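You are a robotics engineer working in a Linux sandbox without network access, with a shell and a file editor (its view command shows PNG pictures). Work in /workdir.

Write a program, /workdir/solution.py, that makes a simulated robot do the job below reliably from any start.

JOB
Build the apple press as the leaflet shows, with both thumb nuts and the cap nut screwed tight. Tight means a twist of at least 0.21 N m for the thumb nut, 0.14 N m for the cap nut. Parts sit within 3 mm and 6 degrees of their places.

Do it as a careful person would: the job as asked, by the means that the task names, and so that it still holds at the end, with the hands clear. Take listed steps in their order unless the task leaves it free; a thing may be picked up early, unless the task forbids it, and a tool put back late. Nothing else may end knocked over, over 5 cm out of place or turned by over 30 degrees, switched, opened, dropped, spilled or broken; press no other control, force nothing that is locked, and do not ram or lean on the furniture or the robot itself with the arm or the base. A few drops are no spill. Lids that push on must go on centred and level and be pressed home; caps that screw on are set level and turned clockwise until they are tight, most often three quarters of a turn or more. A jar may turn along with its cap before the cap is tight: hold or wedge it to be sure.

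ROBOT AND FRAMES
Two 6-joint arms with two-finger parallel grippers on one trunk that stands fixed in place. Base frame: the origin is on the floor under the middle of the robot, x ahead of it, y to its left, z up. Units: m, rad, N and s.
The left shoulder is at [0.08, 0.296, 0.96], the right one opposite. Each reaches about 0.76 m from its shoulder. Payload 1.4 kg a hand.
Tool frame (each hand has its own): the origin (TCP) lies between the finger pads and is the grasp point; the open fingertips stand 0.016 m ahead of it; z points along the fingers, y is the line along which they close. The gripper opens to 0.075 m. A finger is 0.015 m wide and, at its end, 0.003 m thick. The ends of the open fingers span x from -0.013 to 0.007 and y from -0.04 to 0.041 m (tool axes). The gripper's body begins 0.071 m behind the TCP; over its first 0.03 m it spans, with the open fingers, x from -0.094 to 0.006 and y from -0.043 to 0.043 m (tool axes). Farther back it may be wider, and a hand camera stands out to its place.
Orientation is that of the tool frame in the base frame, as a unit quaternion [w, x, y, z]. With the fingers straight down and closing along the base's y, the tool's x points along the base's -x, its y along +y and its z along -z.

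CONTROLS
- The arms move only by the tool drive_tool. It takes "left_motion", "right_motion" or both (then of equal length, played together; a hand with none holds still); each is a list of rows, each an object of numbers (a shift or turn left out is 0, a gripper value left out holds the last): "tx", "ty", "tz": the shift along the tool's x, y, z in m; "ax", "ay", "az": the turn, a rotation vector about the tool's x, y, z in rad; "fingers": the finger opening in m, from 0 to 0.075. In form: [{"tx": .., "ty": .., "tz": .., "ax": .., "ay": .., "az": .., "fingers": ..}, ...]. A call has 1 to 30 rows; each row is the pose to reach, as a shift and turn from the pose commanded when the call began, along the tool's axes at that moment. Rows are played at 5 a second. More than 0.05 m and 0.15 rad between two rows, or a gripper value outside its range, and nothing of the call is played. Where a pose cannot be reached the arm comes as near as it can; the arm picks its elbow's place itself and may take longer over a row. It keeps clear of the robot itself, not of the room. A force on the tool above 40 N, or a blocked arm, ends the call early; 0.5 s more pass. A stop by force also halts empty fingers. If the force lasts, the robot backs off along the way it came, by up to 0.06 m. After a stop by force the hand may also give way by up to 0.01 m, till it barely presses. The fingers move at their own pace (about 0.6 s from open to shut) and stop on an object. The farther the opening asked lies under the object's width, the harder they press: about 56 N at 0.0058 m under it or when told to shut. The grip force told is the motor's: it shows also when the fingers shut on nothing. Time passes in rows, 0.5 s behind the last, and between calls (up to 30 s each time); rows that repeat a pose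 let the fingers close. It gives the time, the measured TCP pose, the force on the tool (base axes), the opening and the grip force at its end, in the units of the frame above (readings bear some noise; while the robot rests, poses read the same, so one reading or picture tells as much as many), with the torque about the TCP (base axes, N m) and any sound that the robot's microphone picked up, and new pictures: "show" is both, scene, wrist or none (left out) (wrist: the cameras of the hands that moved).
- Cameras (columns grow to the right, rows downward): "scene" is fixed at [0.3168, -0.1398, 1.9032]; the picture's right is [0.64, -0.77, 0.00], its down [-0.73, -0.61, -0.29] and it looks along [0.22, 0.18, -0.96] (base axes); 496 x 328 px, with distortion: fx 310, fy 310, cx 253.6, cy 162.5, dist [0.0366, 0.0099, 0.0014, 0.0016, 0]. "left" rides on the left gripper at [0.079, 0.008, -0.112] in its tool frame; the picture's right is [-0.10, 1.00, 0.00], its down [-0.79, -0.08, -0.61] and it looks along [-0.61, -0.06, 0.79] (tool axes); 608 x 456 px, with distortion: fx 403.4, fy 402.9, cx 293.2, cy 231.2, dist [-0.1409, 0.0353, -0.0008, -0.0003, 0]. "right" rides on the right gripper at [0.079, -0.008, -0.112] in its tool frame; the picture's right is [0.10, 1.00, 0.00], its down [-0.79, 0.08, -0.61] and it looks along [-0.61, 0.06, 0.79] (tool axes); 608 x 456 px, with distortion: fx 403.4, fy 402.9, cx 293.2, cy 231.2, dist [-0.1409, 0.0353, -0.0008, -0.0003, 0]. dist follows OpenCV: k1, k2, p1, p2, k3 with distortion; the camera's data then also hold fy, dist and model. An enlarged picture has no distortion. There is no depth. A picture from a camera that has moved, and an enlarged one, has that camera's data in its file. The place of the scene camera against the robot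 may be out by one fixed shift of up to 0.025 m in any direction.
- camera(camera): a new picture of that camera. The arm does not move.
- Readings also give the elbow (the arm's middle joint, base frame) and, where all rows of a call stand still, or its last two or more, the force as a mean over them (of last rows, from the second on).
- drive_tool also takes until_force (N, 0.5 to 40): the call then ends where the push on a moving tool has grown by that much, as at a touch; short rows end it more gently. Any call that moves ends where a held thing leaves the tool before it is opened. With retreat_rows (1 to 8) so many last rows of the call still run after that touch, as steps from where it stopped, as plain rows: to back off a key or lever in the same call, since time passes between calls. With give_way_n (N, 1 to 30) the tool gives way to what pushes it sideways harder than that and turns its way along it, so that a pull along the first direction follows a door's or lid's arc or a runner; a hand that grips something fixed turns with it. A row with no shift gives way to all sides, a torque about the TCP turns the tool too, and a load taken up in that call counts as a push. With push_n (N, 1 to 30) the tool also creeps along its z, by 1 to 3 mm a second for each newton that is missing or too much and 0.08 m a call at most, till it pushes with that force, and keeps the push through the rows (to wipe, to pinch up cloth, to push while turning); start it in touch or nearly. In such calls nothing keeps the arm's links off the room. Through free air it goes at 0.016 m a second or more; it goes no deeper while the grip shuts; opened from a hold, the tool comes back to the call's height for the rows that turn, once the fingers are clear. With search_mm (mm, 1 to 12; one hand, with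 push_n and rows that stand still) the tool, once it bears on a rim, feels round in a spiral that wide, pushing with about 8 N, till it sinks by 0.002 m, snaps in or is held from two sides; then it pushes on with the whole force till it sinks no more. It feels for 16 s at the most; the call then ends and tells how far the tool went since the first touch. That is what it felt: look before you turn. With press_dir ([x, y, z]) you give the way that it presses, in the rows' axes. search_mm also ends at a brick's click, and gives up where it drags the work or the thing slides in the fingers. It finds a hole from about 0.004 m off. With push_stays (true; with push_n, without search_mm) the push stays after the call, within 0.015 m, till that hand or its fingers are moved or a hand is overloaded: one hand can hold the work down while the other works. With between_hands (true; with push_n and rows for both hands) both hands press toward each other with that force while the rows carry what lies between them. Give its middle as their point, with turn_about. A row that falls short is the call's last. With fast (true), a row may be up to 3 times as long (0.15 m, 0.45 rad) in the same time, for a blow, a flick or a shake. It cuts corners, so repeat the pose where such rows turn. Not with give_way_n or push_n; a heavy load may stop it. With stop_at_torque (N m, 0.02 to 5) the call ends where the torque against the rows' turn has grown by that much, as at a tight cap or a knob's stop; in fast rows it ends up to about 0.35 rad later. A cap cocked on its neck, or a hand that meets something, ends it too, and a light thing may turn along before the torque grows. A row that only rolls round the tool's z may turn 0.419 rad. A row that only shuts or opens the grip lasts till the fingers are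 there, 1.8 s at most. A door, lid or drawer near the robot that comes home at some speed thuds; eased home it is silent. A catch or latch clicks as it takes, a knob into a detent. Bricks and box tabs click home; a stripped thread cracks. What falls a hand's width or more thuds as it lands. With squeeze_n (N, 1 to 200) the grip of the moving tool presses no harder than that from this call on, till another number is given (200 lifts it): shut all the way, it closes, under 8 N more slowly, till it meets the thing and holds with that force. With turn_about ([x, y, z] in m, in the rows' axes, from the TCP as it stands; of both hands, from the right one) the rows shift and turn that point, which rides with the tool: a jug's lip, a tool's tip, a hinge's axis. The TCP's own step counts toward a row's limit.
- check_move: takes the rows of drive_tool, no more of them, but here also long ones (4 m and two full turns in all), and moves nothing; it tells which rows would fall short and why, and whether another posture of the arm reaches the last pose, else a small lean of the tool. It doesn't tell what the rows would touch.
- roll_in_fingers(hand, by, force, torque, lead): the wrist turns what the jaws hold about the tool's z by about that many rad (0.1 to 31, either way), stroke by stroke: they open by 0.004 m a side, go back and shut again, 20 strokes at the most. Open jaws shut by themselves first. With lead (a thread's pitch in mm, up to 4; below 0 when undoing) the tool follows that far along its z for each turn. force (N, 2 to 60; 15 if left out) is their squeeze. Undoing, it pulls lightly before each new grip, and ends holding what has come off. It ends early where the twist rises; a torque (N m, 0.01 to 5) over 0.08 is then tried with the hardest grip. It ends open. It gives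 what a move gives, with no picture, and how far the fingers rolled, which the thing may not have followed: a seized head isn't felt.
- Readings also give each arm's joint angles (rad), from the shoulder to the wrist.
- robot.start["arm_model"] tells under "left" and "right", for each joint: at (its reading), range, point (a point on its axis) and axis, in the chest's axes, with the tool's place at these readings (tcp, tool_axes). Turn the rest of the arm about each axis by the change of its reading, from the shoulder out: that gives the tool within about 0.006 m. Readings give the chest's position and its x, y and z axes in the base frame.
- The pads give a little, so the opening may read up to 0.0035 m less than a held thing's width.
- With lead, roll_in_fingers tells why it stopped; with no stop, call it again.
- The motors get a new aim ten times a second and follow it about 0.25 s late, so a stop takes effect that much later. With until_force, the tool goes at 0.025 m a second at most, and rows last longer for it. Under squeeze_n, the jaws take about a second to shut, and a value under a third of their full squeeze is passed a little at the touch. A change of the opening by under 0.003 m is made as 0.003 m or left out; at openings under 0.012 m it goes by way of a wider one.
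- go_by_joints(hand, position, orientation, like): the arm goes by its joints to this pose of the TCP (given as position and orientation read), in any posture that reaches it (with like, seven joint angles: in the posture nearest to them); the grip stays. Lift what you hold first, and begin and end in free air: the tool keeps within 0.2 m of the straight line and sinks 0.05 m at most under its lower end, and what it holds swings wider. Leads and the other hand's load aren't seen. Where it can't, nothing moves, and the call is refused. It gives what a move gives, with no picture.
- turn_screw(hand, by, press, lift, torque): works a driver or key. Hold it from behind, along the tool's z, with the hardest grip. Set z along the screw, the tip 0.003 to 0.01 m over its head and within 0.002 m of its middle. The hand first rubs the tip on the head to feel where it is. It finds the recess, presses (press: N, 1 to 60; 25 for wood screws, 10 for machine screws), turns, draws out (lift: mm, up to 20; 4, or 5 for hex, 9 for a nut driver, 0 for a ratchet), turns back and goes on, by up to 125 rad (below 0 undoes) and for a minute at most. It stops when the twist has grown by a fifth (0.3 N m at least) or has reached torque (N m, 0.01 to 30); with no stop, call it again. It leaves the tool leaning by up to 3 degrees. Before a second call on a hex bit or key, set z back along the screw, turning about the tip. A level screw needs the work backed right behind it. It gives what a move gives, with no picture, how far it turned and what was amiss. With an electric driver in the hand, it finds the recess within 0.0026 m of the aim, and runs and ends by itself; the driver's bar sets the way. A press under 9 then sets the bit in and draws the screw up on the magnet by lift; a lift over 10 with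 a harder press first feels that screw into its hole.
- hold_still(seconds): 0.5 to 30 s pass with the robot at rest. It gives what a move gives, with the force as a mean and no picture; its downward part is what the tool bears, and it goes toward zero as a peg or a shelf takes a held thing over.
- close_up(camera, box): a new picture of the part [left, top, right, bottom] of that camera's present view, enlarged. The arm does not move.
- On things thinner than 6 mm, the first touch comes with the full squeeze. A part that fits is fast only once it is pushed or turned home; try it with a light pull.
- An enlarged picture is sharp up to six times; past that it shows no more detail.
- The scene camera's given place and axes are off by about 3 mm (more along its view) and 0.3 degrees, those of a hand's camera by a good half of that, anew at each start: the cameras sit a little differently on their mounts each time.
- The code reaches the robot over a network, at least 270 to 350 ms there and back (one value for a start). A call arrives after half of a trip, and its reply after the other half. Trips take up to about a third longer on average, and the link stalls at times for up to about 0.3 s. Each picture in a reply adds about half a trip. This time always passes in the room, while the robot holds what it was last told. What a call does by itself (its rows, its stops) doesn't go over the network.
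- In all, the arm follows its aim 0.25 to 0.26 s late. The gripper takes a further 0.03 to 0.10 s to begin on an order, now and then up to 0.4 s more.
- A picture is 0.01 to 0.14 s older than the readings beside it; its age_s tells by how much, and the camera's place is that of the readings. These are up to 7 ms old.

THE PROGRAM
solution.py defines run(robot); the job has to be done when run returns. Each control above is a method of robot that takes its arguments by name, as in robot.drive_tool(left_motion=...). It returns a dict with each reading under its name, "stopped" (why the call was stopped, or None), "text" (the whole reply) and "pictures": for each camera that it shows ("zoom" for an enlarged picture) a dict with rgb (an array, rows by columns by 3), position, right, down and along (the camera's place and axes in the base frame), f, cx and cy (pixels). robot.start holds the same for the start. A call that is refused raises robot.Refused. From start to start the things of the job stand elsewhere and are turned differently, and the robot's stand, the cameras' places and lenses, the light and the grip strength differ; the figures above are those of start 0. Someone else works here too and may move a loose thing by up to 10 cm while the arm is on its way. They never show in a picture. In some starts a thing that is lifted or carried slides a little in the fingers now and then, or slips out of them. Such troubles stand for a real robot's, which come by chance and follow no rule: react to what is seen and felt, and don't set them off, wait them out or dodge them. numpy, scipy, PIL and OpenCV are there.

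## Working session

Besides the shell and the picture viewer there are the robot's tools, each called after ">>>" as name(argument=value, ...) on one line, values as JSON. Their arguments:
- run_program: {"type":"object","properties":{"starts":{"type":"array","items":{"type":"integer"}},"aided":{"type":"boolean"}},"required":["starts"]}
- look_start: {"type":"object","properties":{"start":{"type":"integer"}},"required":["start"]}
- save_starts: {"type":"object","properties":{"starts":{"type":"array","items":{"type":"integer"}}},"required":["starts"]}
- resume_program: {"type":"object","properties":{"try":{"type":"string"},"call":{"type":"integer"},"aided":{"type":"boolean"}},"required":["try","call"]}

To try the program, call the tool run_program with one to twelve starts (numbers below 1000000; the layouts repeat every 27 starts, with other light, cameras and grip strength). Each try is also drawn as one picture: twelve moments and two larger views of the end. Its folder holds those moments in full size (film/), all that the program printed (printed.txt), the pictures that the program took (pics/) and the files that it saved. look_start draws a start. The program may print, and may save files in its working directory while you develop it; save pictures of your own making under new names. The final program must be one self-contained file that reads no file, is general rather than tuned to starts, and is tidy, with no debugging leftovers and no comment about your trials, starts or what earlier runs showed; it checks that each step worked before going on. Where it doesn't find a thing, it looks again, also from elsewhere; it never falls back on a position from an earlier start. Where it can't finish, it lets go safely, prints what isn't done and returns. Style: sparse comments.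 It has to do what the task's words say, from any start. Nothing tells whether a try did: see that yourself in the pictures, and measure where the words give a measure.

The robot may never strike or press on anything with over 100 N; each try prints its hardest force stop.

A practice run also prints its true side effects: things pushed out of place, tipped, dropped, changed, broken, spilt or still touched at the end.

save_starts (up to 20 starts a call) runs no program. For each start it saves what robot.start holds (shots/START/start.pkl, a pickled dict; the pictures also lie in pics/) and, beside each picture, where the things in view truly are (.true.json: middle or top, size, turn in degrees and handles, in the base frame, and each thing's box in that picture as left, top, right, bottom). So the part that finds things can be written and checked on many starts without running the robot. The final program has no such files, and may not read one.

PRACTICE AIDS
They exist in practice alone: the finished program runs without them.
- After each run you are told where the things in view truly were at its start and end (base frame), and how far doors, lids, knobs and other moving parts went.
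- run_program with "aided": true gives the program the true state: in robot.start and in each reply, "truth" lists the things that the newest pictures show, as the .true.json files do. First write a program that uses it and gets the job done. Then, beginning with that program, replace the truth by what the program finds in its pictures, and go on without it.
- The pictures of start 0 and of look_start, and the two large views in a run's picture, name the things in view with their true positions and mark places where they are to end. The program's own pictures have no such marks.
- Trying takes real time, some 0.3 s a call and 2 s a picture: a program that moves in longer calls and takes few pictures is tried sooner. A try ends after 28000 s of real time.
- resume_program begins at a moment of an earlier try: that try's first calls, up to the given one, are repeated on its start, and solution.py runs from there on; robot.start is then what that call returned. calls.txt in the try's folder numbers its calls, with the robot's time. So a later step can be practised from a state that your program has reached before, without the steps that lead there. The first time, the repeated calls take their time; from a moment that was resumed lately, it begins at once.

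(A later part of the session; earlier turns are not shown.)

```bash
cd /workdir; cat src/h_find.py
```

```text
# ---------------------------------------------------------------- finding the parts

RATTLE = {'stand': (0.15, 0.02, 0.01, 0.05), 'stave': (0.2, 0.05, 0.8, 0.3), 'hoop': (1, 0.1, 0.1, 0.5),
          'wheel': (0.3, 0.1, 0.3, 4)}


class Kind:
    """A sort of part: the heights and yaws by which it is sought, where it may lie, and its tint."""

    def __init__(self, name, shape, levels=(), yaws=(0,), area=None, tint=None, mass=0.0, foot=0.0, sunk=16.3):
        self.rattle = spread(*RATTLE.get(name, (0.3, 0.1, 0.1, 0.3)))
        self.name, self.shape, self.area, self.tint, self.mass = name, shape, area, tint, mass
        self.levels, self.yaws, self.foot = np.array(levels) * MM, np.array(yaws) * DEG, foot * MM
        self.sunk, self.flips = sunk * MM, np.ptp(shape.corners[:, 2]) > shape.radius / 2


def loaded_rack():
    s = rack_shape()
    stave = stave_shape()
    s.lines, s.circles = list(s.lines), []
    for x, y in SLOTS:
        s.lines += list(stave.lines + [x, y, 10 * MM])
        s.hulls += [H + [x, y, 10 * MM] for H in stave.hulls]
    return s.done()


LEFT, RIGHT = (0.27, 0.87, 0.0, 0.52), (0.27, 0.85, -0.61, 0.08)
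GREY, WARM, OAK, RED = (-0.4, 0.3), (0.1, 3), (0.2, 3), (0.4, 3)
STAND = Kind('stand', stand_shape(), (53.5, 61.2, 47.6), range(-135, -44, 6), (0.4, 0.78, -0.2, 0.2))
FULL_RACK = Kind('rack', loaded_rack(), (10, 104.5, 116.3), range(-135, -44, 3), LEFT, WARM)
BEAM = Kind('beam', beam_shape(), (0, 16.9), range(-180, 0, 3), LEFT, RED, 0.52, 51.7, 31)
RING = Kind('ring', ring_shape(), (20,), range(0, 45, 5), RIGHT, GREY, 0.18)
HOOP = Kind('hoop', hoop_shape(), (0, 25.6), range(0, 45, 5), RIGHT, GREY, 0.1)
PLATE = Kind('plate', plate_shape(), (14.1, 68.9), [0], RIGHT, WARM, 0.1)
WHEEL = Kind('wheel', wheel_shape(), (6.8, 9.95, 12.6), range(0, 90, 9), RIGHT, GREY, 0.15)
NUT = Kind('thumb nut', nut_shape(), (17,), [0], RIGHT, WARM, 0.04)
CAP = Kind('cap nut', cap_shape(), (6.1, 16.2, 20.2), [0], RIGHT, GREY, 0.04)
STAVE = Kind('stave', stave_shape(), tint=OAK, mass=0.04, foot=10)
RACK, REST = Kind('rack', rack_shape()), Kind('rest', rest_shape())


def proposals(view, kind, area, count, mask):
    """Likely poses on the table, found in the picture as if seen from straight above."""
    cell = (1.2 if kind.shape.radius < 0.03 else 2) * MM
    P, D, _ = kind.shape.outline(UP * 100, 2.5 * cell)
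    pad = int(norm(P[:, :2]).max() / cell) + 2
    nx, ny = int((area[1] - area[0]) / cell), int((area[3] - area[2]) / cell)
    x, y = np.meshgrid(area[0] + np.arange(-pad, nx + pad) * cell, area[2] + np.arange(-pad, ny + pad) * cell)
    score, total = np.zeros((len(kind.yaws), ny, nx), np.float32), 0
    for z in kind.levels:
        maps = view.from_above(x, y, TABLE + kind.foot + z, mask)
        i = np.flatnonzero((np.abs(P[:, 2] - z) < 0.6 * MM) & (np.abs(D[:, 2]) < 0.1))
        i = i[::len(i) // 110 + 1]
        total += len(i)
        for layer, yaw in zip(score, kind.yaws):
            cells = np.round(turned(P[i, :2], yaw) / cell).astype(int) + pad
            for (u, v), k in zip(cells, direction_bins(turned(D[i, :2], yaw + np.pi / 2))):
                layer += maps[k, v:v + ny, u:u + nx]
    best, found = score.max(0) / total, []
    while len(found) < count and best.max() > 0.07:
        v, u = np.unravel_index(best.argmax(), best.shape)
        found.append(flat(area[0] + u * cell, area[2] + v * cell, TABLE + kind.foot, kind.yaws[score[:, v, u].argmax()]))
        note('  proposal', kind.name, round(float(best.max()), 2), found[-1][:2, 3])  # dev
        cv2.circle(best, (int(u), int(v)), int(0.012 / cell), -1e3, -1)
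    return found


class Heap:
    """The surroundings of a spot, in which a fallen part may lie in any attitude and on anything."""
    STEP = 0.008

    def __init__(self, world, view, shape, spot, reach, mask):
        self.shape, self.eye = shape, view.camera.T[:3, 3] - [*spot, 0]
        self.cell = max(min(shape.radius / 25, 2.2 * MM), reach / 85)
        self.pad = int(shape.radius / self.cell) + 8
        n = int(reach / self.cell) + self.pad
        self.x, self.y = np.meshgrid(*(centre + np.arange(-n, n + 1) * self.cell for centre in spot))
        self.window = self.shifted(np.arange(self.x.size).reshape(self.x.shape), 0, 0)
        P = np.vstack([apply(body.T, body.shape.skin(3 * MM)) for body in world.bodies]) - [*spot, TABLE]
        P = P[np.abs(P[:, :2]).max(1) < n * self.cell]
        heights = np.zeros(self.x.shape, np.float32)
        np.maximum.at(heights, tuple(n + self.cells(P).T[::-1]), P[:, 2])
        self.heights = cv2.morphologyEx(heights, cv2.MORPH_CLOSE, np.ones((int(4 * MM / self.cell) // 2 * 2 + 3,) * 2))
        levels = np.arange(0, heights.max() + 2 * shape.radius + 2 * self.STEP, self.STEP)
        self.maps = np.concatenate([np.int8(100 * view.from_above(self.x, self.y, TABLE + z, mask)).ravel() for z in levels])

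    def cells(self, P):
        return np.clip(np.round(P[:, :2] / self.cell), -1e4, 1e4).astype(int)

    def shifted(self, grid, u, v):
        return grid[self.pad + v:len(grid) - self.pad + v, self.pad + u:len(grid) - self.pad + u]

    def best(self, R):
        """The score and pose of the best place for an attitude."""
        T = self.shape.lying(R)
        skin = apply(T, self.shape.skin(7 * MM))
        skin, rest = skin[::len(skin) // 100 + 1], np.zeros(self.window.shape, np.float32)
        for (u, v), z in zip(self.cells(skin), (skin[:, 2] - TABLE).tolist()):
            np.maximum(rest, self.shifted(self.heights, u, v) - z, rest)
        eye = apply(inv(T), self.eye)
        P, D, _ = self.shape.outline(eye, self.shape.radius / 8)
        seen = ~self.shape.hides(P, eye)
        P, D = apply(T, P[seen]), D[seen] @ R.T
        rays, levels = (P - self.eye) / (P - self.eye)[:, 2:], np.round((P[:, 2] - TABLE) / self.STEP).astype(int)
        distinct = np.unique(self.cells(P - rays * P[:, 2:]) // 2 @ [1, 1 << 16], return_index=True)[1]
        bins = direction_bins(turned((D - rays * D[:, 2:])[:, :2], np.pi / 2))
        cells = self.cells(P + rays * (TABLE + levels * self.STEP - P[:, 2])[:, None])
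        # Edges that all run one way prove little, so each direction counts by its square root.
        distinct = distinct[np.argsort(bins[distinct], kind='stable')]
        density = np.minimum(2.2 / np.sqrt(np.bincount(bins[distinct])[bins[distinct]]), 1)
        offsets = ((8 * levels + bins) * self.x.size + cells @ [1, len(self.x)])[distinct[thinned(density)]]
        starts = self.window + np.round(rest / self.STEP).astype(int) * 8 * self.x.size + offsets.min()
        score = np.zeros(starts.shape, np.int16)
        for offset in offsets - offsets.min():
            score += self.maps[offset:].take(starts)
        k = score.argmax()
        place = [self.x.flat[self.window.flat[k]], self.y.flat[self.window.flat[k]], rest.flat[k]]
        return score.flat[k], moved(T, place)

    def proposals(self, flips):
        """Likely poses, from random attitudes and then from ones near the best."""
        chance, found = np.random.default_rng(0), []
        while len(found) < 600:
            R = self.shape.toppled(from_quaternion(chance.normal(size=4)))
            if flips or R[2, 2] > 0.3:
                found.append(self.best(turn(chance.normal(size=3) * chance.choice([0, 0, 0.15, 0.45])) @ R))
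        for jitter in (0.15, 0.08, 0.05):
            found += [self.best(turn(chance.normal(size=3) * jitter) @ T[:3, :3]) for T in self.leaders(found) * 10]
        return self.leaders(found)

    def leaders(self, found):
        kept = []
        for _, T in sorted(found, key=lambda entry: -entry[0]):
            near = [K for K in kept if norm(apply(K, self.shape.centre) - apply(T, self.shape.centre)) < 0.025]
            if len(kept) < 10 and len(near) < 5 and all(K[:3, 2] @ T[:3, 2] < 0.95 for K in near):
                kept.append(T)
        return kept


def redness(rgb):
    return np.log((rgb[..., 0] + 4.0) / (rgb[..., 2] + 4.0))


def redness_at(match, C):
    uv = match.view.pixels(C[~match.screens(C)])
    u, v = uv[match.view.inside(uv, 0)].astype(int).T
    return np.median(redness(match.view.rgb[v, u])) if len(u) else 0


def surface(match):
    P = match.shape.skin(4 * MM)
    P = P[::len(P) // 400 + 1]
    return apply(match.T, P[~match.shape.hides(P, inv(match.T)[:3, 3], -0.5 * MM)])


def warmth(match):
    """How much redder than blue a standing thing is, compared with the table round it."""
    P = match.shape.corners
    around = apply(match.T, level(ngon(1.3 * norm(P[:, :2]).max() + 0.008, 40), P[:, 2].min()))
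    return redness_at(match, surface(match)) - redness_at(match, around)


class Finder:
    def __init__(self, world, eyes):
        self.world, self.eyes = world, eyes
        self.probe = Body(world, 'probe', None, None, pose(), np.zeros((6, 6)))

    def add(self, kind, parent, T, S):
        body = Body(self.world, kind.name, kind.shape, parent, T, S)
        body.kind, body.mass, body.mouths = kind, kind.mass, [kind.sunk]
        self.world.bodies.append(body)
        return body

    def unexplained(self, view, bodies):
        """A mask of the pixels that show neither a hand nor one of these things."""
        mask = np.ones(view.size[::-1], np.uint8)
        for body in bodies + [arm.hand for arm in self.world.arms]:
            T = inv(view.camera.T) @ body.T
            for C in [apply(T, H) for H in body.shape.hulls]:
                if C[:, 2].min() > 0.01:
                    cv2.fillConvexPoly(mask, cv2.convexHull(np.int32(view.pixels(C))), 0)
        return cv2.erode(mask, np.ones((5, 5)), borderValue=0)

    def unclaimed(self, view):
        """A mask of the pixels that lie on no edge of the things already known."""
        mask = cv2.erode(self.unexplained(view, []), np.ones((7, 7)))
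        for body in self.world.bodies:
            T = inv(view.camera.T) @ body.T
            P = body.shape.outline(inv(T)[:3, 3], 1.5 * MM)[0]
            C = apply(T, P[~body.shape.hides(P, inv(T)[:3, 3])])
            uv = view.pixels(C[~self.world.screens(view.camera, body)(C)])
            u, v = np.round(uv[view.inside(uv)]).astype(int).T
            mask[v, u] = 0
        return cv2.erode(mask, np.ones((3, 3)))

    def spot(self, view, kind, area):
        """Seeks a part in a view and checks it in an enlarged picture; gives its pose and covariance."""
        probe = self.probe
        probe.name, probe.shape = kind.name + '?', kind.shape
        S = spread(4, 0.3 + 20 * kind.foot, 0.05, 3 if len(kind.yaws) > 1 else 0.01)
        for T in proposals(view, kind, area, 3, self.unexplained(view, self.world.bodies)):
            probe.put(None, T, S)
            match = self.world.match(view, probe)
            probe.put(None, grounded(view.camera.T @ match.T, T[2, 3]), S)
            if match.quality < 0.52 or match.share < 0.55 or not self.stands_free(probe):
                continue
            match = self.world.match(self.eyes.shoot(view.camera, corners(probe), 25), probe)
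            note('  check', kind.name, f'q={match.quality:.2f} s={match.surprise:.1f} share={match.share:.2f}', match.count >= 12 and round(warmth(match), 2))  # dev
            if match.quality > 0.6 and match.surprise < 6 and (not kind.tint or kind.tint[0] < warmth(match) < kind.tint[1]):
                return grounded(view.camera.T @ match.T, T[2, 3]), S, match.view
        return None

    def stands_free(self, probe):
        P = apply(probe.T, probe.shape.skin(7 * MM))
        return all(body.shape.distance(apply(inv(body.T), P), np.zeros(len(P)), 0.01) > -3 * MM
                   and norm(body.T[:3, 3] - probe.T[:3, 3]) > 0.018
                   for body in self.world.bodies if body.kind is not REST)

    def discover(self, view, kind):
        found = self.spot(view, kind, kind.area)
        if found:
            body = self.add(kind, None, *found[:2])
            self.world.observe(found[2], body)
            return body
        return None

    def rediscover(self, view, body, area):
        found = len(body.kind.levels) and self.spot(view, body.kind, area)
        if found:
            body.put(None, *found[:2])
            body.mouths = [body.kind.sunk]
            self.world.observe(found[2], body)
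        return bool(found)

    def refine(self, view, T):
        for S in (spread(3, 3, 6, 6), spread(1.5, 2, 3, 3)):
            self.probe.put(None, T, self.probe.shape.doubt(T, S))
            match = self.world.match(view, self.probe)
            T = view.camera.T @ match.T
        self.probe.rel = T
        return match

    def table_redness(self, view):
        free = self.unexplained(view, self.world.bodies)
        grid = level(np.mgrid[0.4:0.7:0.01, -0.5:0.35:0.01].reshape(2, -1).T, TABLE)
        uv = view.pixels(apply(inv(view.camera.T), grid))
        u, v = uv[view.inside(uv)].astype(int).T
        return np.median(np.r_[redness(view.rgb[v, u])[free[v, u] > 0], 0])

    def sift(self, view, kind, spot, reach, tint):
        """The fits of a fallen part round a spot, the most convincing first."""
        tinted = cv2.inRange(redness(cv2.blur(view.rgb, (3, 3))), *tint) > 0
        mask = self.unclaimed(view) * cv2.dilate(np.uint8(tinted), np.ones((7, 7)))
        matches = [self.refine(view, T) for T in Heap(self.world, view, kind.shape, spot, reach, mask).proposals(kind.flips)]
        matches = [match for match in matches if match.quality > 0.5 and match.share > 0.35
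                   and tint[0] < redness_at(match, surface(match)) < tint[1]]
        note('  sift', [(round(m.quality, 2), m.count, round(tilt_of(view.camera.T @ m.T) / DEG)) for m in matches])  # dev
        return sorted(matches, key=lambda match: -match.evidence()[1])

    def rummage(self, view, body, spot, reach):
        """Seeks a fallen part, and makes out in enlarged pictures how it lies."""
        probe, camera, searched = self.probe, view.camera, []
        probe.name, probe.shape = body.name + '?', body.shape
        tint = self.table_redness(view) + np.array(body.kind.tint)
        for T in [camera.T @ match.T for match in self.sift(view, body.kind, spot, reach, tint)]:
            middle, probe.rel = apply(T, body.shape.centre), T
            if len(searched) > 2 or any(norm(middle - other) < 0.02 for other in searched):
                continue
            searched.append(middle)
            zoom = self.eyes.shoot(camera, corners(probe), 30)
            for match in self.sift(zoom, body.kind, middle[:2], 0.02, tint)[:1]:
                probe.rel = camera.T @ match.T
                note('  check', body.name, f'q={match.quality:.2f} share={match.share:.2f}', self.stands_free(probe), mmdeg(probe.T), round(tilt_of(probe.T) / DEG))  # dev
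                if match.quality > 0.62 + 4 / match.count and self.stands_free(probe):
                    self.settle(body, probe.T)
                    return self.world.observe(zoom, body).good
        return False

    def settle(self, body, T):
        """Takes a fallen part to lie flat on the table if it nearly does."""
        shape = body.shape
        flush = shape.lying(shape.toppled(T[:3, :3]), apply(T, shape.centre)[:2])
        if norm(apply(flush, shape.corners) - apply(T, shape.corners)).max() < 0.008:
            body.put(None, flush, shape.doubt(flush, spread(5, 0.4, 0.7, 4)))
        else:
            body.put(None, T, shape.doubt(T, spread(4, 4, 4, 4)))
        body.mouths = [body.kind.sunk]

    def recognise(self, camera, body, parent, T):
        """Whether a part lies about at a given pose."""
        probe, S = self.probe, spread(3, 2, 2, 3)
        probe.name, probe.shape = body.name + '?', body.shape
        probe.put(parent, T, S)
        view = self.eyes.shoot(camera, corners(probe), 40)
        match = self.world.match(view, probe)
        note('  recognise', body.name, f'q={match.quality:.2f} s={match.surprise:.1f} share={match.share:.2f}')  # dev
        if match.share < 0.12 or match.quality < 0.6 + 4 / max(match.count, 1) or match.surprise > 5:
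            return False
        body.put(parent, T, S)
        return self.world.observe(view, body).good


def grounded(T, z):
    return flat(T[0, 3], T[1, 3], z, yaw_of(T))
```

```bash
cd /workdir; cat src/k_job.py src/l_run.py
```

```text
# ---------------------------------------------------------------- the job

ADRIFT = spread(3, 3, 5, 5)
WALLS = {RING: (57.15, 19, 20.8), HOOP: (62.75, 25.2, 2.8)}


class Job:
    def __init__(self, robot):
        self.robot, self.world = robot, World()
        self.world.floor = TABLE + 0.14
        self.left, self.right = (Arm(self.world, robot, side) for side in ('left', 'right'))
        self.eyes = Eyes(self.world, robot)
        self.finder, self.handler = Finder(self.world, self.eyes), Handler(self.world, self.eyes)
        self.stand, self.missing = None, []
        self.progress = 0  # dev

    def every(self, kind):
        return [body for body in self.world.bodies if body.kind is kind]

    def one(self, kind):
        return self.every(kind)[0]

    def find_stand(self):
        scene = self.eyes.scene
        for _ in range(3):
            self.stand = self.finder.discover(self.eyes.shoot(scene), STAND)
            if self.stand:
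                return
        raise Setback('the stand is not in sight')

    def calibrate(self, arm):
        target = self.stand.T[:3, 3] + 0.08 * UP
        for distance, steep, swing, roll in ((0.4, 45, 0, 0), (0.33, 55, 25, -25), (0.33, 35, -20, 30)):
            go_and_see(arm, target, distance, steep, arm.sign * swing, arm.sign * roll)
            self.eyes.look(arm.camera, [self.stand, arm.hand])

    def survey(self, arm, wanted, spots):
        for swing, (x, y) in product((0, 25, -25), spots):
            missing = [kind for kind in dict.fromkeys(wanted) if len(self.every(kind)) < wanted.count(kind)]
            if not missing:
                return
            try:
                go_and_see(arm, np.array([x, y, TABLE]), 0.42, 20 + 70 * (x - 0.42), swing)
            except Setback:
                continue
            view = self.eyes.shoot(arm.camera)
            for body in [self.stand] + self.every(RING):
                self.world.observe(view, body)
            for kind in missing:
                while len(self.every(kind)) < wanted.count(kind) and self.finder.discover(view, kind):
                    pass
        if any(len(self.every(kind)) < wanted.count(kind) for kind in wanted):
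            raise Setback('a part is not in sight')

    def look_around(self):
        if not self.stand:
            self.find_stand()
        if self.right.T[1, 3] > -0.2:
            self.right.park()
        self.calibrate(self.left)
        self.survey(self.left, [FULL_RACK, BEAM], [(0.45, 0.26), (0.68, 0.26), (0.56, 0.36), (0.38, 0.2), (0.74, 0.12)])
        self.left.park()
        self.calibrate(self.right)
        self.survey(self.right, [RING, WHEEL, HOOP, PLATE, NUT, NUT, CAP],
                    [(0.66, -0.32), (0.53, -0.27), (0.41, -0.25), (0.68, -0.46), (0.45, -0.42), (0.45, -0.08),
                     (0.66, -0.18), (0.58, -0.42), (0.35, -0.3)])
        rack, beam = self.one(FULL_RACK), self.one(BEAM)
        rack.kind, rack.shape = RACK, RACK.shape
        for x, y in SLOTS:
            self.finder.add(STAVE, rack, flat(x, y, STAVE.foot), spread(0.9, 0.2, 0.4, 1))
        self.finder.add(REST, None, grounded(beam.T, TABLE), spread(2, 0.3, 0.05, 1))
        self.world.floor = TABLE
        spread_out = np.vstack([corners(body) for body in self.world.bodies if body is not beam])
        self.surely_table = spread_out[:, :2].min(0), spread_out[:, :2].max(0)

    def draw_stand_near(self):
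        for _ in range(2):
            plan = plan_haul(self.world, self.stand)
            if plan:
                self.handler.haul(self.stand, 23, *plan)
                self.eyes.look(plan[0].camera, [self.stand])
                note('stand at', mmdeg(self.stand.T), 'wanted', mmdeg(plan[2][-1]))  # dev

    def view_of(self, point, steep, swing):
        arm = self.left if point[1] > 0.1 else self.right
        arm.other.park()
        go_and_see(arm, point, 0.4, steep, swing)
        view = self.eyes.shoot(arm.camera)
        for mark in [self.stand] + self.every(RACK):
            self.world.observe(view, mark)
        return view

    def relocate(self, body):
        """Seeks a part where it was, where it has been or was going, and round about."""
        finder, places = self.finder, [(body.parent, body.rel)] + body.haunts
        for (swing, reach), (parent, T) in product(((0, 0.14), (30, 0.16), (-30, 0.25)), places):
            point = apply(parent.T @ T, body.shape.centre) if parent else np.r_[T[:2, 3], TABLE + 0.02]
            with suppress(Setback):
                view = self.view_of(point, 40 if parent else 20 + 70 * (point[0] - 0.42), swing)
                if any(finder.recognise(view.camera, body, *place) for place in places if place[0]):
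                    return
                if not body.upset and finder.rediscover(view, body, np.repeat(point[:2], 2) + [-reach, reach] * 2):
                    return
                if body.mass and finder.rummage(view, body, point[:2], reach):
                    view = self.view_of(apply(body.T, body.shape.centre), 40, swing + (-45 if swing > 0 else 45))
                    if self.eyes.look(view.camera, [body], corners(body), 30)[0].good:
                        note('  found', body.name, mmdeg(body.T), round(tilt_of(body.T) / DEG), 'low', round((corners(body)[:, 2].min() - TABLE) / MM, 1))  # dev
                        body.nominal = body.rel
                        return
        raise Setback(f'the {body.name} is lost')

    def recover(self):
        for arm in self.world.arms:
            self.handler.empty(arm)
        for arm in self.world.arms:
            arm.park()
        while self.missing:
            body = self.missing[-1]
            self.relocate(body)
            body.tried, body.upset = [], bool(body.mass)
            self.world.bodies.append(self.missing.pop())

    def abandon(self):
        """Gets the hands empty and clear after the job has failed."""
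        for arm in self.world.arms:
            for spot in [None] + (self.free_spots(arm.held, [arm]) if arm.held else []):
                try:
                    self.handler.lay_down(arm, spot) if spot else self.handler.empty(arm)
                    arm.park()
                    break
                except (Setback, self.robot.Refused):
                    if not arm.held:
                        break

    def attempt(self, step):
        """Does a step, clearing up after each setback; gives the last one if it cannot be done."""
        trouble = None
        for _ in range(8):
            try:
                if trouble:
                    self.recover()
                return step()
            except (Setback, self.robot.Refused, np.linalg.LinAlgError,
                    Exception,  # dev
                    ) as setback:
                if not isinstance(setback, Setback): traceback.print_exc(file=sys.stdout)  # dev
                trouble = setback
                tell('SETBACK', trouble, traceback.extract_tb(trouble.__traceback__)[-2].name)  # dev
                if isinstance(trouble, Lost) and trouble.body not in self.missing:
                    self.world.bodies.remove(trouble.body)
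                    self.missing.append(trouble.body)
        return trouble

    def staffed(self, task):
        """Gives the task to the arm that does it better; a part that neither can fit is first put where one can."""
        arm, body, grips = task.arm, task.bodies[0], task.grips
        askew = tilt_of(body.T) > ASKEW
        if askew and body.kind.foot:
            task.grips = grips + all_round(grips, body)
        if not task.feasible(8):
            cost, task.arm = task.cost, arm.other
            if not task.feasible(min(cost - 1, 10)):
                task.arm, task.cost = arm, cost
        if not body.parent and (task.cost > 12 or len(body.tried) > 1):
            if askew or body.kind is STAVE:
                self.set_up(task, grips)
            elif body.kind is not BEAM:
                self.hand_over(task, body)
        return task

    def fit(self, task):
        self.handler.fit(self.staffed(task))

    def screw(self, task):
        if not task.bodies[0].parent:
            _, grip, seat = self.staffed(task).plan()
            Screwing(self.handler, task, grip).catch(seat)
        grip = task.turning_grip()
        Screwing(self.handler, task, grip).drive()

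    def fit_ring(self):
        self.fit(Task(self.right, self.every(RING), wall_grips(*WALLS[RING]), self.stand, eight(39.8), [21.4], 13,
                      marks=[self.stand], leeway=(1.8, 2, 3)))

    def fit_stave(self):
        ring, staves = self.one(RING), self.every(STAVE)
        pockets = [P @ flat(57.15 * MM) for P in eight(0)]
        pockets = [P for P in pockets if all(stave.seat is None or norm((P - stave.seat)[:2, 3]) > 0.02 for stave in staves)]
        pockets.sort(key=lambda P: -norm(((ring.T @ P)[:3, 3] - self.left.linkage.foot)[:2]))
        staves = [stave for stave in staves if stave.seat is None]
        strays = [stave for stave in staves if stave.parent is not self.one(RACK)]
        fallen = any(tilt_of(stave.T) > ASKEW for stave in strays)
        seats = [P @ flat(yaw=yaw) for P in pockets[:8 if fallen else 1] for yaw in (0, np.pi)]
        self.fit(StaveTask(self.left, strays[:1] or staves, stave_grips(), ring, seats, [19.8], force=6,
                           marks=[self.stand, ring]))

    def fit_hoop(self):
        ring = self.one(RING)
        self.fit(Task(self.right, self.every(HOOP), wall_grips(*WALLS[HOOP]), ring, eight(94.5), [15.5], 1, force=1.5,
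                      marks=[self.stand, ring] + self.every(STAVE), leeway=(1, 1.5, 2), centred=True,
                      play=spread(1.3, 0.5, 0.4, 1)))

    def fit_plate(self):
        seats = [flat(z=61.2 * MM, yaw=k * np.pi / 12) for k in range(24)]
        self.fit(Task(self.right, self.every(PLATE), round_grips(63.5, 27, 9), self.stand, seats, [102], 1, force=1,
                      marks=[self.stand, self.one(HOOP)], leeway=(0.95, 2, 8), centred=True,
                      play=spread(1.3, 0.4, 0.2, 1)))

    def fit_beam(self):
        self.fit(Task(self.left, self.every(BEAM), round_grips(34, 15.8, 9), self.stand, eight(185)[::4], [27], force=8,
                      marks=[self.stand, self.one(HOOP)], leeway=(1, 1.5, 0.5), hover=19))

    def fit_nut(self, arm):
        stud = max((flat(x, 0, 203 * MM) for x in (-98.5 * MM, 98.5 * MM)), key=lambda T: arm.sign * (self.stand.T @ T)[1, 3])
        nuts = [nut for nut in self.every(NUT) if nut.seat is None]
        nut = max(nuts, key=lambda nut: bool(nut.parent) + norm(nut.T[:3, 3] - arm.other.linkage.foot))
        self.screw(ScrewTask(arm, [nut], round_grips(13, 29.5, 9), self.stand, [stud], [9], thread=1.5, torque=0.21,
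                             marks=[self.stand, self.one(BEAM)]))

    def wheel_task(self, seats):
        beam = self.one(BEAM)
        return Task(self.right, self.every(WHEEL), round_grips(12.5, 32, 5, 4, np.pi / 4), beam, seats, [21.2, 11],
                    force=4, marks=[self.stand, beam], leeway=(0.7, 2, 2.5), play=spread(0.5, 0.7, 0.7, 4))

    def fit_wheel(self):
        self.fit(self.wheel_task(eight(50)[::2]))

    def fit_cap(self):
        """The wheel has play on its square, and is set straight again if the work on the cap has turned it."""
        beam, wheel = self.one(BEAM), self.one(WHEEL)
        for _ in range(3):
            self.screw(ScrewTask(self.right, self.every(CAP), round_grips(13.5, 26.5, 9), beam, [flat(z=64 * MM)], [7.2],
                                 thread=1.25, torque=0.14, marks=[self.stand, beam, wheel]))
            task = self.wheel_task([wheel.seat])
            misfit = self.handler.misfit(task, wheel, wheel.seat)
            (tell if misfit > 0.7 else note)('  wheel', mmdeg(inv(wheel.seat) @ wheel.rel))  # dev
            if misfit < 1:
                return
            self.handler.straighten(self.staffed(task))

    def hand_over(self, task, body):
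        """Sets a part down where the task's arm can take it, or drags it nearer if it cannot be lifted."""
        home = body.rel
        for arm, limit in product((task.arm.other, task.arm), (9, 14)):
            carry = Task(arm, [body], task.grips, None, [home], [16], force=1, play=spread(2.5, 0.3, 0.05, 0.01))
            for x, y in self.free_spots(body, [arm, task.arm]) if carry.feasible() else ():
                body.rel = flat(x, y, TABLE, yaw_of(home))
                carry.seats, fine = [body.rel @ flat(yaw=k * np.pi / 12) for k in range(24)], task.feasible(9)
                body.rel = home
                if fine and carry.feasible(limit):
                    self.handler.carry(carry)
                    return self.handler.confirm(arm, body)
        if task.feasible():
            return None
        arm = min(self.world.arms, key=lambda arm: norm(home[:3, 3] - arm.linkage.foot))
        plan = plan_drag(arm, body, far_grips(*WALLS[body.kind]) if body.kind in WALLS else task.grips)
        if not plan:
            raise Setback(f'the {body.name} is out of reach')
        self.handler.haul(body, 1.5, *plan)
        raise Lost(body)

    def rightings(self, task, grips):
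        """The tasks that would stand a fallen part up from where it lies: in its place, in the rack or on the table."""
        body, rack = task.bodies[0], self.one(RACK)
        holds = all_round(grips, body)
        taken = [stave.rel[:2, 3] for stave in self.every(STAVE) if stave.parent is rack]
        slots = [flat(*slot, STAVE.foot, yaw) for slot in SLOTS for yaw in (0, np.pi)
                 if all(norm(slot - other) > 0.02 for other in taken)]
        for arm in self.world.arms:
            if body.kind.foot:
                direct = copy(task)
                direct.arm, direct.grips = arm, holds
                yield direct
            else:
                yield TipTask(arm, [body], holds, None, self.free_spots(body, [arm], 0.09)[::4], [16], force=1, play=ADRIFT)
            if body.kind is STAVE:
                yield Task(arm, [body], holds, rack, slots, [STAVE.sunk / MM], force=2, marks=[rack], play=LOOSE)

    def shifting(self, task, grips):
        """A task that lays a fallen part where it can be stood up from."""
        body = task.bodies[0]
        home, level_R = body.rel, body.shape.toppled(body.rel[:3, :3])
        holds = all_round(shaft_grips() if body.kind is STAVE else grips, body)
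        for heading, arm in product(np.array([90, -90, 60, -60, 120, -120]) * DEG, self.world.arms):
            R = turn((heading - np.arctan2(level_R[1, 2], level_R[0, 2])) * UP) @ level_R
            for spot in self.free_spots(body, [arm], R=R)[::4]:
                seat = body.shape.lying(R, spot)
                carry = Task(arm, [body], holds, None, [seat], [16], force=1, play=ADRIFT)
                if carry.feasible():
                    body.rel = seat
                    fine = any(way.feasible(12) for way in self.rightings(task, grips))
                    body.rel = home
                    if fine:
                        return carry
        return None

    def set_up(self, task, grips):
        body = task.bodies[0]
        way = easiest(self.rightings(task, grips)) or self.shifting(task, grips)
        if way:
            self.handler.carry(way)
            body.upset = True
            # It may have toppled as it was let go, so it has to be sought again.
            raise Lost(body)

    def free_spots(self, body, arms, ample=0.04, R=None):
        """Clear places on the table for a part in the attitude R, or else at any yaw; the handiest first."""
        outline, radius = np.zeros((1, 2)), norm((corners(body) - apply(body.T, body.shape.centre))[:, :2]).max()
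        if R is not None:
            outline, radius = apply(body.shape.lying(R), body.shape.skin(12 * MM))[:, :2], 0
        others = [(other.shape, inv(other.T)) for other in self.world.bodies if other is not body]
        low, high = self.surely_table - np.array([outline.min(0) - radius, outline.max(0) + radius])
        spots = []
        for spot in product(np.arange(low[0], 0.6, 0.02), np.arange(low[1], high[1], 0.02)):
            P = np.vstack([level(outline + spot, TABLE + z) for z in (0.01, 0.04, 0.08)])
            room = min(shape.distance(apply(T, P), np.full(len(P), radius), ample) for shape, T in others)
            if room > 0.012:
                spots.append((max(norm(spot - arm.linkage.foot[:2]) for arm in arms) - 4 * room, spot))
        return [spot for _, spot in sorted(spots)[:12]]

    def steps(self):
        return ([('look', self.look_around), ('stand', self.draw_stand_near), ('ring', self.fit_ring)]
                + [(f'stave{k + 1}', self.fit_stave) for k in range(8)]
                + [('hoop', self.fit_hoop), ('plate', self.fit_plate), ('beam', self.fit_beam),
                   ('nut1', lambda: self.fit_nut(self.right)), ('nut2', lambda: self.fit_nut(self.left)),
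                   ('wheel', self.fit_wheel), ('cap', self.fit_cap), ('clear', self.recover)])


def eight(z):
    return [flat(z=z * MM, yaw=k * np.pi / 4) for k in range(8)]


def run(robot):
    job = Job(robot)
    steps = job.steps()
    for k, (name, step) in enumerate(steps):
        trouble = job.attempt(step)
        if trouble:
            job.abandon()
            print(f'Stopped because {trouble}. Not done:', ', '.join(name for name, _ in steps[k:]))
            return
    print('The apple press is built.')
```

```bash
cd /workdir; cat src/j_handle.py
```

```text
# ---------------------------------------------------------------- handling

BITE = 3.5 * MM
IN_PLACE = 2.4 * MM
CENTRED = 2 * MM
AIMS = [pose()] * 3 + [flat(x, y) for x, y in ngon(1.4 * MM, 4)[[0, 2, 1, 3]]] + [pose()] * 2
SECOND_LOOKS = (2, 7)
LOOSE = spread(2, 0.5, 0.7, 2)


class Handler:
    """Picks parts up and sets them in, guided by the cameras."""

    def __init__(self, world, eyes):
        self.world, self.eyes = world, eyes

    def confirm(self, arm, body):
        bodies = [body.parent, body] if body.parent else [body]
        if not self.eyes.look(arm.camera, bodies, corners(body), 30)[-1].good:
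            raise Lost(body)

    def reach(self, arm, body, grip):
        arm.make_room([body.T @ grip.T, moved(body.T @ grip.T, 0.08 * UP)])
        arm.travel(moved(body.T @ grip.T, STANDOFF * UP), grip.opening)
        self.confirm(arm, body)
        if norm((body.T @ grip.T - arm.T)[:2, 3]) > 2 * MM:
            arm.glide(moved(body.T @ grip.T, 0.7 * STANDOFF * UP), 0.25)
            self.confirm(arm, body)
        goal = body.T @ grip.T
        arm.glide(moved(goal, MM * UP), 0.25)
        for _ in range(3):
            note('reach miss', ((arm.T - goal)[:3, 3] / MM).round(1), mmdeg(inv(goal) @ arm.T)[3:])  # dev
            if norm((goal - arm.T)[:3, 3]) < 2.5 * MM:
                return
            arm.steer(goal[:3, 3])
        if norm((goal - arm.T)[:3, 3]) > 4 * MM:
            arm.rise(STANDOFF)
            raise Setback(f'the fingers met something at the {body.name}')

    def close(self, arm, grip):
        reply = arm.grip(0)
        note('closed', round(arm.width / MM, 1), 'of', grip.width / MM, reply[arm.side + '_grasp_force'])  # dev
        return abs(arm.width - grip.width + 1.5 * MM) < 3.5 * MM

    def take(self, arm, body, grip):
        body.tried.append(grip)
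        self.reach(arm, body, grip)
        G = flat(*grip.point, grip.heading)
        pads = inv(grip.T) @ G
        askew = log(inv(arm.T @ pads) @ body.T @ G)
        if not self.close(arm, grip):
            arm.grip(grip.opening)
            arm.rise(STANDOFF)
            raise Lost(body)
        A = adjoint(G)
        arm.origin = Task(arm, [body], [grip], body.parent, [body.nominal], np.array(body.mouths) / MM, force=2,
                          marks=[body.parent] if body.parent else [], play=LOOSE)
        body.haunts = [(body.parent, body.nominal)]
        body.put(arm, pads @ exp(askew * [1, 0, 1, 0, 1, grip.round]) @ inv(G),
                 A @ spread((1.5, 0.35), 1.5, (0.8, 2), 0.5 + 1.5 * grip.round) @ A.T)
        arm.slide = A @ spread((1, 0.03), 1, (0.1, 1.5), 0.05 + 0.5 * grip.round) @ A.T
        arm.held, arm.gripped = body, arm.width
        arm.rise(lift(body))

    def error(self, task, body, seat):
        """The part's offset from its seat, in the seat's frame."""
        return log(inv(task.frame() @ seat) @ body.T)

    def aim(self, task, body, seat, height):
        return task.frame() @ flat(z=height) @ seat @ inv(body.rel)

    def views(self, task, body, seat):
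        points = np.vstack([corners(body), apply(task.frame() @ seat, level(ngon(0.03, 8), 0))])
        return [self.eyes.shoot(arm.camera, points, 25) for arm in (task.arm.other, task.arm)]

    def watch(self, task, body, seat):
        """Measures the part against its seat with both hand cameras; tells whether it was seen."""
        views = self.views(task, body, seat)
        for view in views:
            self.eyes.register(view, task.marks)
        seen = [self.world.observe(view, body).good for view in views]
        T, A = body.relative(task.parent)  # dev
        note('  error', mmdeg(inv(seat) @ T), 'sd', np.sqrt(np.diag(A @ self.world.P @ A.T)) / np.r_[[MM] * 3, [DEG] * 3])  # dev
        return any(seen)

    def track(self, task, body, seat, doubt):
        """Finds the part in the hand, where it may have slid."""
        for share in (doubt, 25):
            body.loosen(share * task.arm.slide)
            if self.watch(task, body, seat):
                return
        raise Setback(f'the {body.name} cannot be made out in the hand')

    @staticmethod
    def jolted(task):
        for mark in task.marks:
            mark.loosen(mark.kind.rattle)

    def lower(self, task, body, seat, height, force, speed=0.2):
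        arm = task.arm
        path = arm.line(self.aim(task, body, seat, height), speed)
        path = np.vstack([path, path[-1:]])
        reply = arm.push(path, np.outer(np.linspace(0, 1, len(path) + 1)[1:] ** 2, -force * UP), body.rel[:3, 3])
        note('  lowered to', round(height / MM, 1), force, mmdeg(exp(self.error(task, body, seat))), reply[arm.side + '_contact_force'])  # dev
        return self.error(task, body, seat)[2]

    def arc(self, task, body, seat, height, q=None):
        """Where the shoulder alone would bring the part at a height: its turn, the miss, and the joints' bearing on it."""
        arm, goal = task.arm, inv(task.frame() @ flat(z=height) @ seat)
        q = start = arm.angles if q is None else q

        def miss(q):
            return log(goal @ arm.place(q) @ body.rel)

        for _ in range(2):
            J = np.array([miss(q + 1e-4 * unit) - miss(q) for unit in np.eye(6)]).T / 1e-4
            q = q - SHOULDER * miss(q)[2] / J[2, 1]
        return q - start, miss(q), J - np.outer(J[:, 1], J[2]) / J[2, 1]

    def hover(self, task, body, seat, height):
        arm = task.arm
        arm.anchor()
        q = arm.solve(self.aim(task, body, seat, height))[0]
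        q += self.arc(task, body, seat, task.over(height), q)[0]
        arm.follow(arm.timed([arm.angles, q], 0.3))
        if height == task.entry and norm((arm.place(q) - arm.T)[:3, 3]) > 0.013:
            note('  hooked', (arm.place(q) - arm.T)[:3, 3] / MM)  # dev
            arm.rise(0.025)
            arm.follow(arm.timed([arm.angles, q], 0.3))
        arm.relax()

    def trim(self, task, body, seat, height):
        """Nudges as few joints as will do until the shoulder's arc meets the seat; tells how far it was off."""
        arm, first = task.arm, None
        for count in range(10):
            _, miss, J = self.arc(task, body, seat, height)
            note('  trim', mmdeg(exp(miss)), 'at', round((self.error(task, body, seat)[2] - height) / MM, 1))  # dev
            miss, J = miss / task.leeway, J / task.leeway[:, None]
            first = norm(miss) if first is None else first
            if norm(miss) < 1 + 0.15 * max(count - 4, 0):
                break
            best = np.inf, None
            for pick in product((0, 1), (0,), (0, 1), (0, 1), (0, 1), (0, 1)):
                if any(pick):
                    A = J * pick
                    step = np.linalg.solve(A.T @ A + 30 * np.eye(6), -A.T @ miss) * pick
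                    score = norm(miss + A @ step) ** 2 + 0.15 * ((A * SCATTER) ** 2).sum()
                    best = min(best, (score, step), key=lambda choice: choice[0])
            rise = self.arc(task, body, seat, task.over(height), arm.angles + best[1])[0]
            step = best[1] + rise * (abs(rise[1]) > task.over(height) - height)
            before = arm.angles  # dev
            arm.nudge(step)
            note('    nudge', (step * 1000).round(1), ((arm.angles - before) * 1000).round(1))  # dev
        return first

    def swing(self, task, body, seat, height, force=0.0):
        """Lowers the part by the shoulder alone, the only move that keeps to its path."""
        arm = task.arm
        lead = SHOULDER * arm.give(arm.angles, -force * UP, body.rel[:3, 3])
        arm.nudge(self.arc(task, body, seat, height)[0], lead)
        note('  swung to', round(height / MM, 1), force, mmdeg(exp(self.error(task, body, seat))))  # dev
        return self.error(task, body, seat)[2]

    def line_up(self, task, body, seat, height):
        self.hover(task, body, seat, height)
        for doubt in (1, 0):
            if height in task.mouths:
                self.track(task, body, seat, doubt)
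            else:
                body.loosen(doubt * task.arm.slide)
                self.watch(task, body, seat)
            if self.trim(task, body, seat, height) < 3:
                break

    def approach(self, task, body, seat, *later):
        arm = task.arm
        arm.make_room([*later] + [self.aim(task, body, seat, height) for height in (task.release, task.entry + 0.05)])
        above = self.aim(task, body, seat, task.entry + 1.7 * task.hover)
        arm.travel(moved(above, self.way_out(arm, above)))
        body.haunts.append((task.parent, seat))
        self.take_stock(task, body, seat, later)

    def take_stock(self, task, body, seat, later=(), elsewhere=False):
        """Brings the idle hand's camera to the seat and measures everything afresh."""
        arm, mouth = task.arm, task.frame() @ flat(z=task.entry) @ seat
        rim = level(1.1 * body.shape.corners[body.shape.corners[:, 2] < 1.5 * MM, :2], MM)
        stand_by(arm.other, np.vstack([apply(mouth, rim), apply(mouth, rim + 0.012 * UP), apply(body.T, rim)]),
                 [arm.solve(T)[0] for T in (self.aim(task, body, seat, task.release), *later)], elsewhere)
        self.jolted(task)
        self.track(task, body, seat, 4)

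    def enter(self, task, body, seat, mouth):
        """Brings the part past a height at which it can catch."""
        for k, aim in enumerate(AIMS):
            if k in SECOND_LOOKS:
                self.take_stock(task, body, seat, elsewhere=True)
            placing = task, body, seat @ aim
            self.line_up(*placing, mouth)
            depth = mouth - self.swing(*placing, mouth - 0.008, 0.5)
            if 0.4 * BITE < depth < BITE:
                depth = mouth - self.swing(*placing, mouth - 0.009, 1)
            self.jolted(task)
            if depth > BITE:
                return
            self.swing(*placing, task.over(mouth))
        raise Setback(f'the {body.name} does not go in')

    @staticmethod
    def way_out(arm, T):
        """The shortest free, straight way from a pose to where the part has room to be a little off."""
        least = min(arm.clearance(arm.solve(T)[0]) - 1.5 * MM, 5 * MM)
        ways = [UP] + [np.r_[way, rise] for rise in (0.9, 0.4) for way in ngon(np.sqrt(1 - rise ** 2), 12)]
        best = 0.0, 0 * UP
        for length in np.arange(0, 0.15, 0.01):
            for way in ways[:1 if length == 0 else None]:
                q, room = arm.solve(moved(T, length * way))
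                gap = arm.clearance(q, cap=0.013) if room > 0.04 else -1
                if gap > 0.012:
                    return length * way
                if gap < least:
                    ways = [other for other in ways if other is not way]
                elif gap > best[0] + MM:
                    best = gap, length * way
        return best[1]

    def press_home(self, task, body, seat):
        placing, home = (task, body, seat, task.release), 1.5 * task.release + 3 * MM
        if not task.centred and self.lower(*placing, task.force) < home:
            return
        for more in (0, 3, 6):
            self.line_up(*placing)
            if self.swing(*placing, task.force + more) < home:
                return
        raise Setback(f'the {body.name} jams')

    def let_go(self, task, body, grip, seat):
        arm = task.arm
        arm.relax()
        arm.held = None
        body.put(task.parent, seat, task.play)
        body.mouths = task.mouths
        arm.grip(grip.loose)
        self.jolted(task)
        arm.rise(min(task.entry - task.release + 0.015, 0.045), 0.25)

    def misfit(self, task, body, seat):
        """How far the released part is from its seat, as a share of what may pass."""
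        for k, doubt in enumerate((task.play, task.play, spread(3, 5, 4, 4))):
            if k == 1:
                go_and_see(task.arm, apply(task.frame() @ seat, body.shape.centre), 0.28, 40)
            body.put(task.parent, seat, doubt)
            if self.watch(task, body, seat):
                error = self.error(task, body, seat)
                return max(norm(error[:3]) / (CENTRED if task.centred else IN_PLACE), norm(error[3:]) / (4.5 * DEG))
        raise Lost(body)

    def install(self, task, body, grip, seat):
        self.approach(task, body, seat)
        for mouth in task.mouths:
            self.enter(task, body, seat, mouth)
        self.press_home(task, body, seat)
        self.let_go(task, body, grip, seat)

    def fit(self, task):
        """Sets a part in, and does it over while it sits badly and can be gripped again."""
        body = task.bodies[0]
        for tries_left in (3, 2, 1, 0):
            if body.parent is task.parent:
                misfit = self.misfit(task, body, body.nominal)
                (tell if misfit > 0.7 else note)('  placed', body.name, mmdeg(inv(body.nominal) @ body.rel))  # dev
                if misfit < 1 or not tries_left or not task.feasible():
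                    break
            body, grip, seat = task.plan()
            note('plan', task.arm.side, body.name, f'cost {task.cost:.1f} pitch {grip.pitch / DEG:.0f} width {grip.width / MM}', grip.point)  # dev
            task.bodies = [body]
            self.take(task.arm, body, grip)
            self.install(task, body, grip, seat)
        if misfit > 2:
            raise Setback(f'the {body.name} does not sit in its place')
        body.seat = body.nominal

    def straighten(self, task):
        """Turns a seated part back into line without lifting it."""
        arm, (body, grip, seat) = task.arm, task.plan()
        self.reach(arm, body, grip)
        if self.close(arm, grip):
            arm.glide(task.frame() @ seat @ inv(body.T) @ arm.T, 0.2)
            arm.relax()
            body.put(task.parent, seat, task.play)
        arm.grip(grip.opening)
        arm.rise(STANDOFF)

    def set_down(self, task, body, grip, seat):
        if task.parent:
            return self.install(task, body, grip, seat)
        task.arm.travel(self.aim(task, body, seat, task.entry + 0.01))
        self.lower(task, body, seat, 0, task.force)
        return self.let_go(task, body, grip, seat)

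    def carry(self, task):
        body, grip, seat = task.plan()
        note('carry', body.name, f'cost {task.cost:.1f} pitch {grip.pitch / DEG:.0f}', mmdeg(seat))  # dev
        self.take(task.arm, body, grip)
        self.set_down(task, body, grip, seat)
        body.tried.clear()

    def empty(self, arm):
        """Puts back what the hand holds, or opens it if it grips something fixed."""
        arm.anchor()
        if arm.held:
            task = arm.origin
            if arm.clearance(arm.angles) < 5 * MM:
                arm.rise(0.04)
            self.set_down(task, arm.held, task.grips[0], task.seats[0])
        elif arm.shut:
            arm.grip(min(arm.width + 0.012, OPEN))

    def lay_down(self, arm, spot):
        """Lets go of a part on the table, however it hangs in the hand."""
        body = arm.held
        drop = np.r_[spot - apply(body.T, body.shape.centre)[:2], TABLE - corners(body)[:, 2].min()]
        goal = moved(arm.T, drop)
        arm.travel(moved(goal, STANDOFF * UP))
        arm.push(arm.line(goal, 0.2), -2 * UP, PAD)
        arm.relax()
        body.attach(None)
        arm.held = None
        arm.grip(min(arm.width + 0.015, OPEN))
        arm.rise(STANDOFF)

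    def haul(self, body, force, arm, grip, poses):
        self.reach(arm, body, grip)
        if self.close(arm, grip):
            shift = arm.T[:3, 3] - (poses[0] @ grip.T)[:3, 3]
            path = arm.timed([arm.solve(moved(T @ grip.T, shift))[0] for T in poses], 0.3)
            path = np.vstack([[arm.angles] * 2, path, path[-1:], path[-1:]])
            way = (poses[-1] @ grip.T - poses[0] @ grip.T)[:3, 3]
            share = np.interp(np.arange(len(path)), [-1, 2, len(path) - 4, len(path) - 1], [0, 1, 1, 0])
            reply = arm.push(path, np.outer(share, force * way / norm(way)), PAD)
            note('hauled', mmdeg(inv(poses[-1] @ grip.T) @ arm.T), reply[arm.side + '_contact_force'])  # dev
            arm.relax()
            body.put(None, moved(poses[-1], (arm.T - poses[-1] @ grip.T)[:3, 3] * [1, 1, 0]), spread(8, 0.3, 0.05, 5))
        arm.grip(grip.opening)
        arm.rise(STANDOFF)
```

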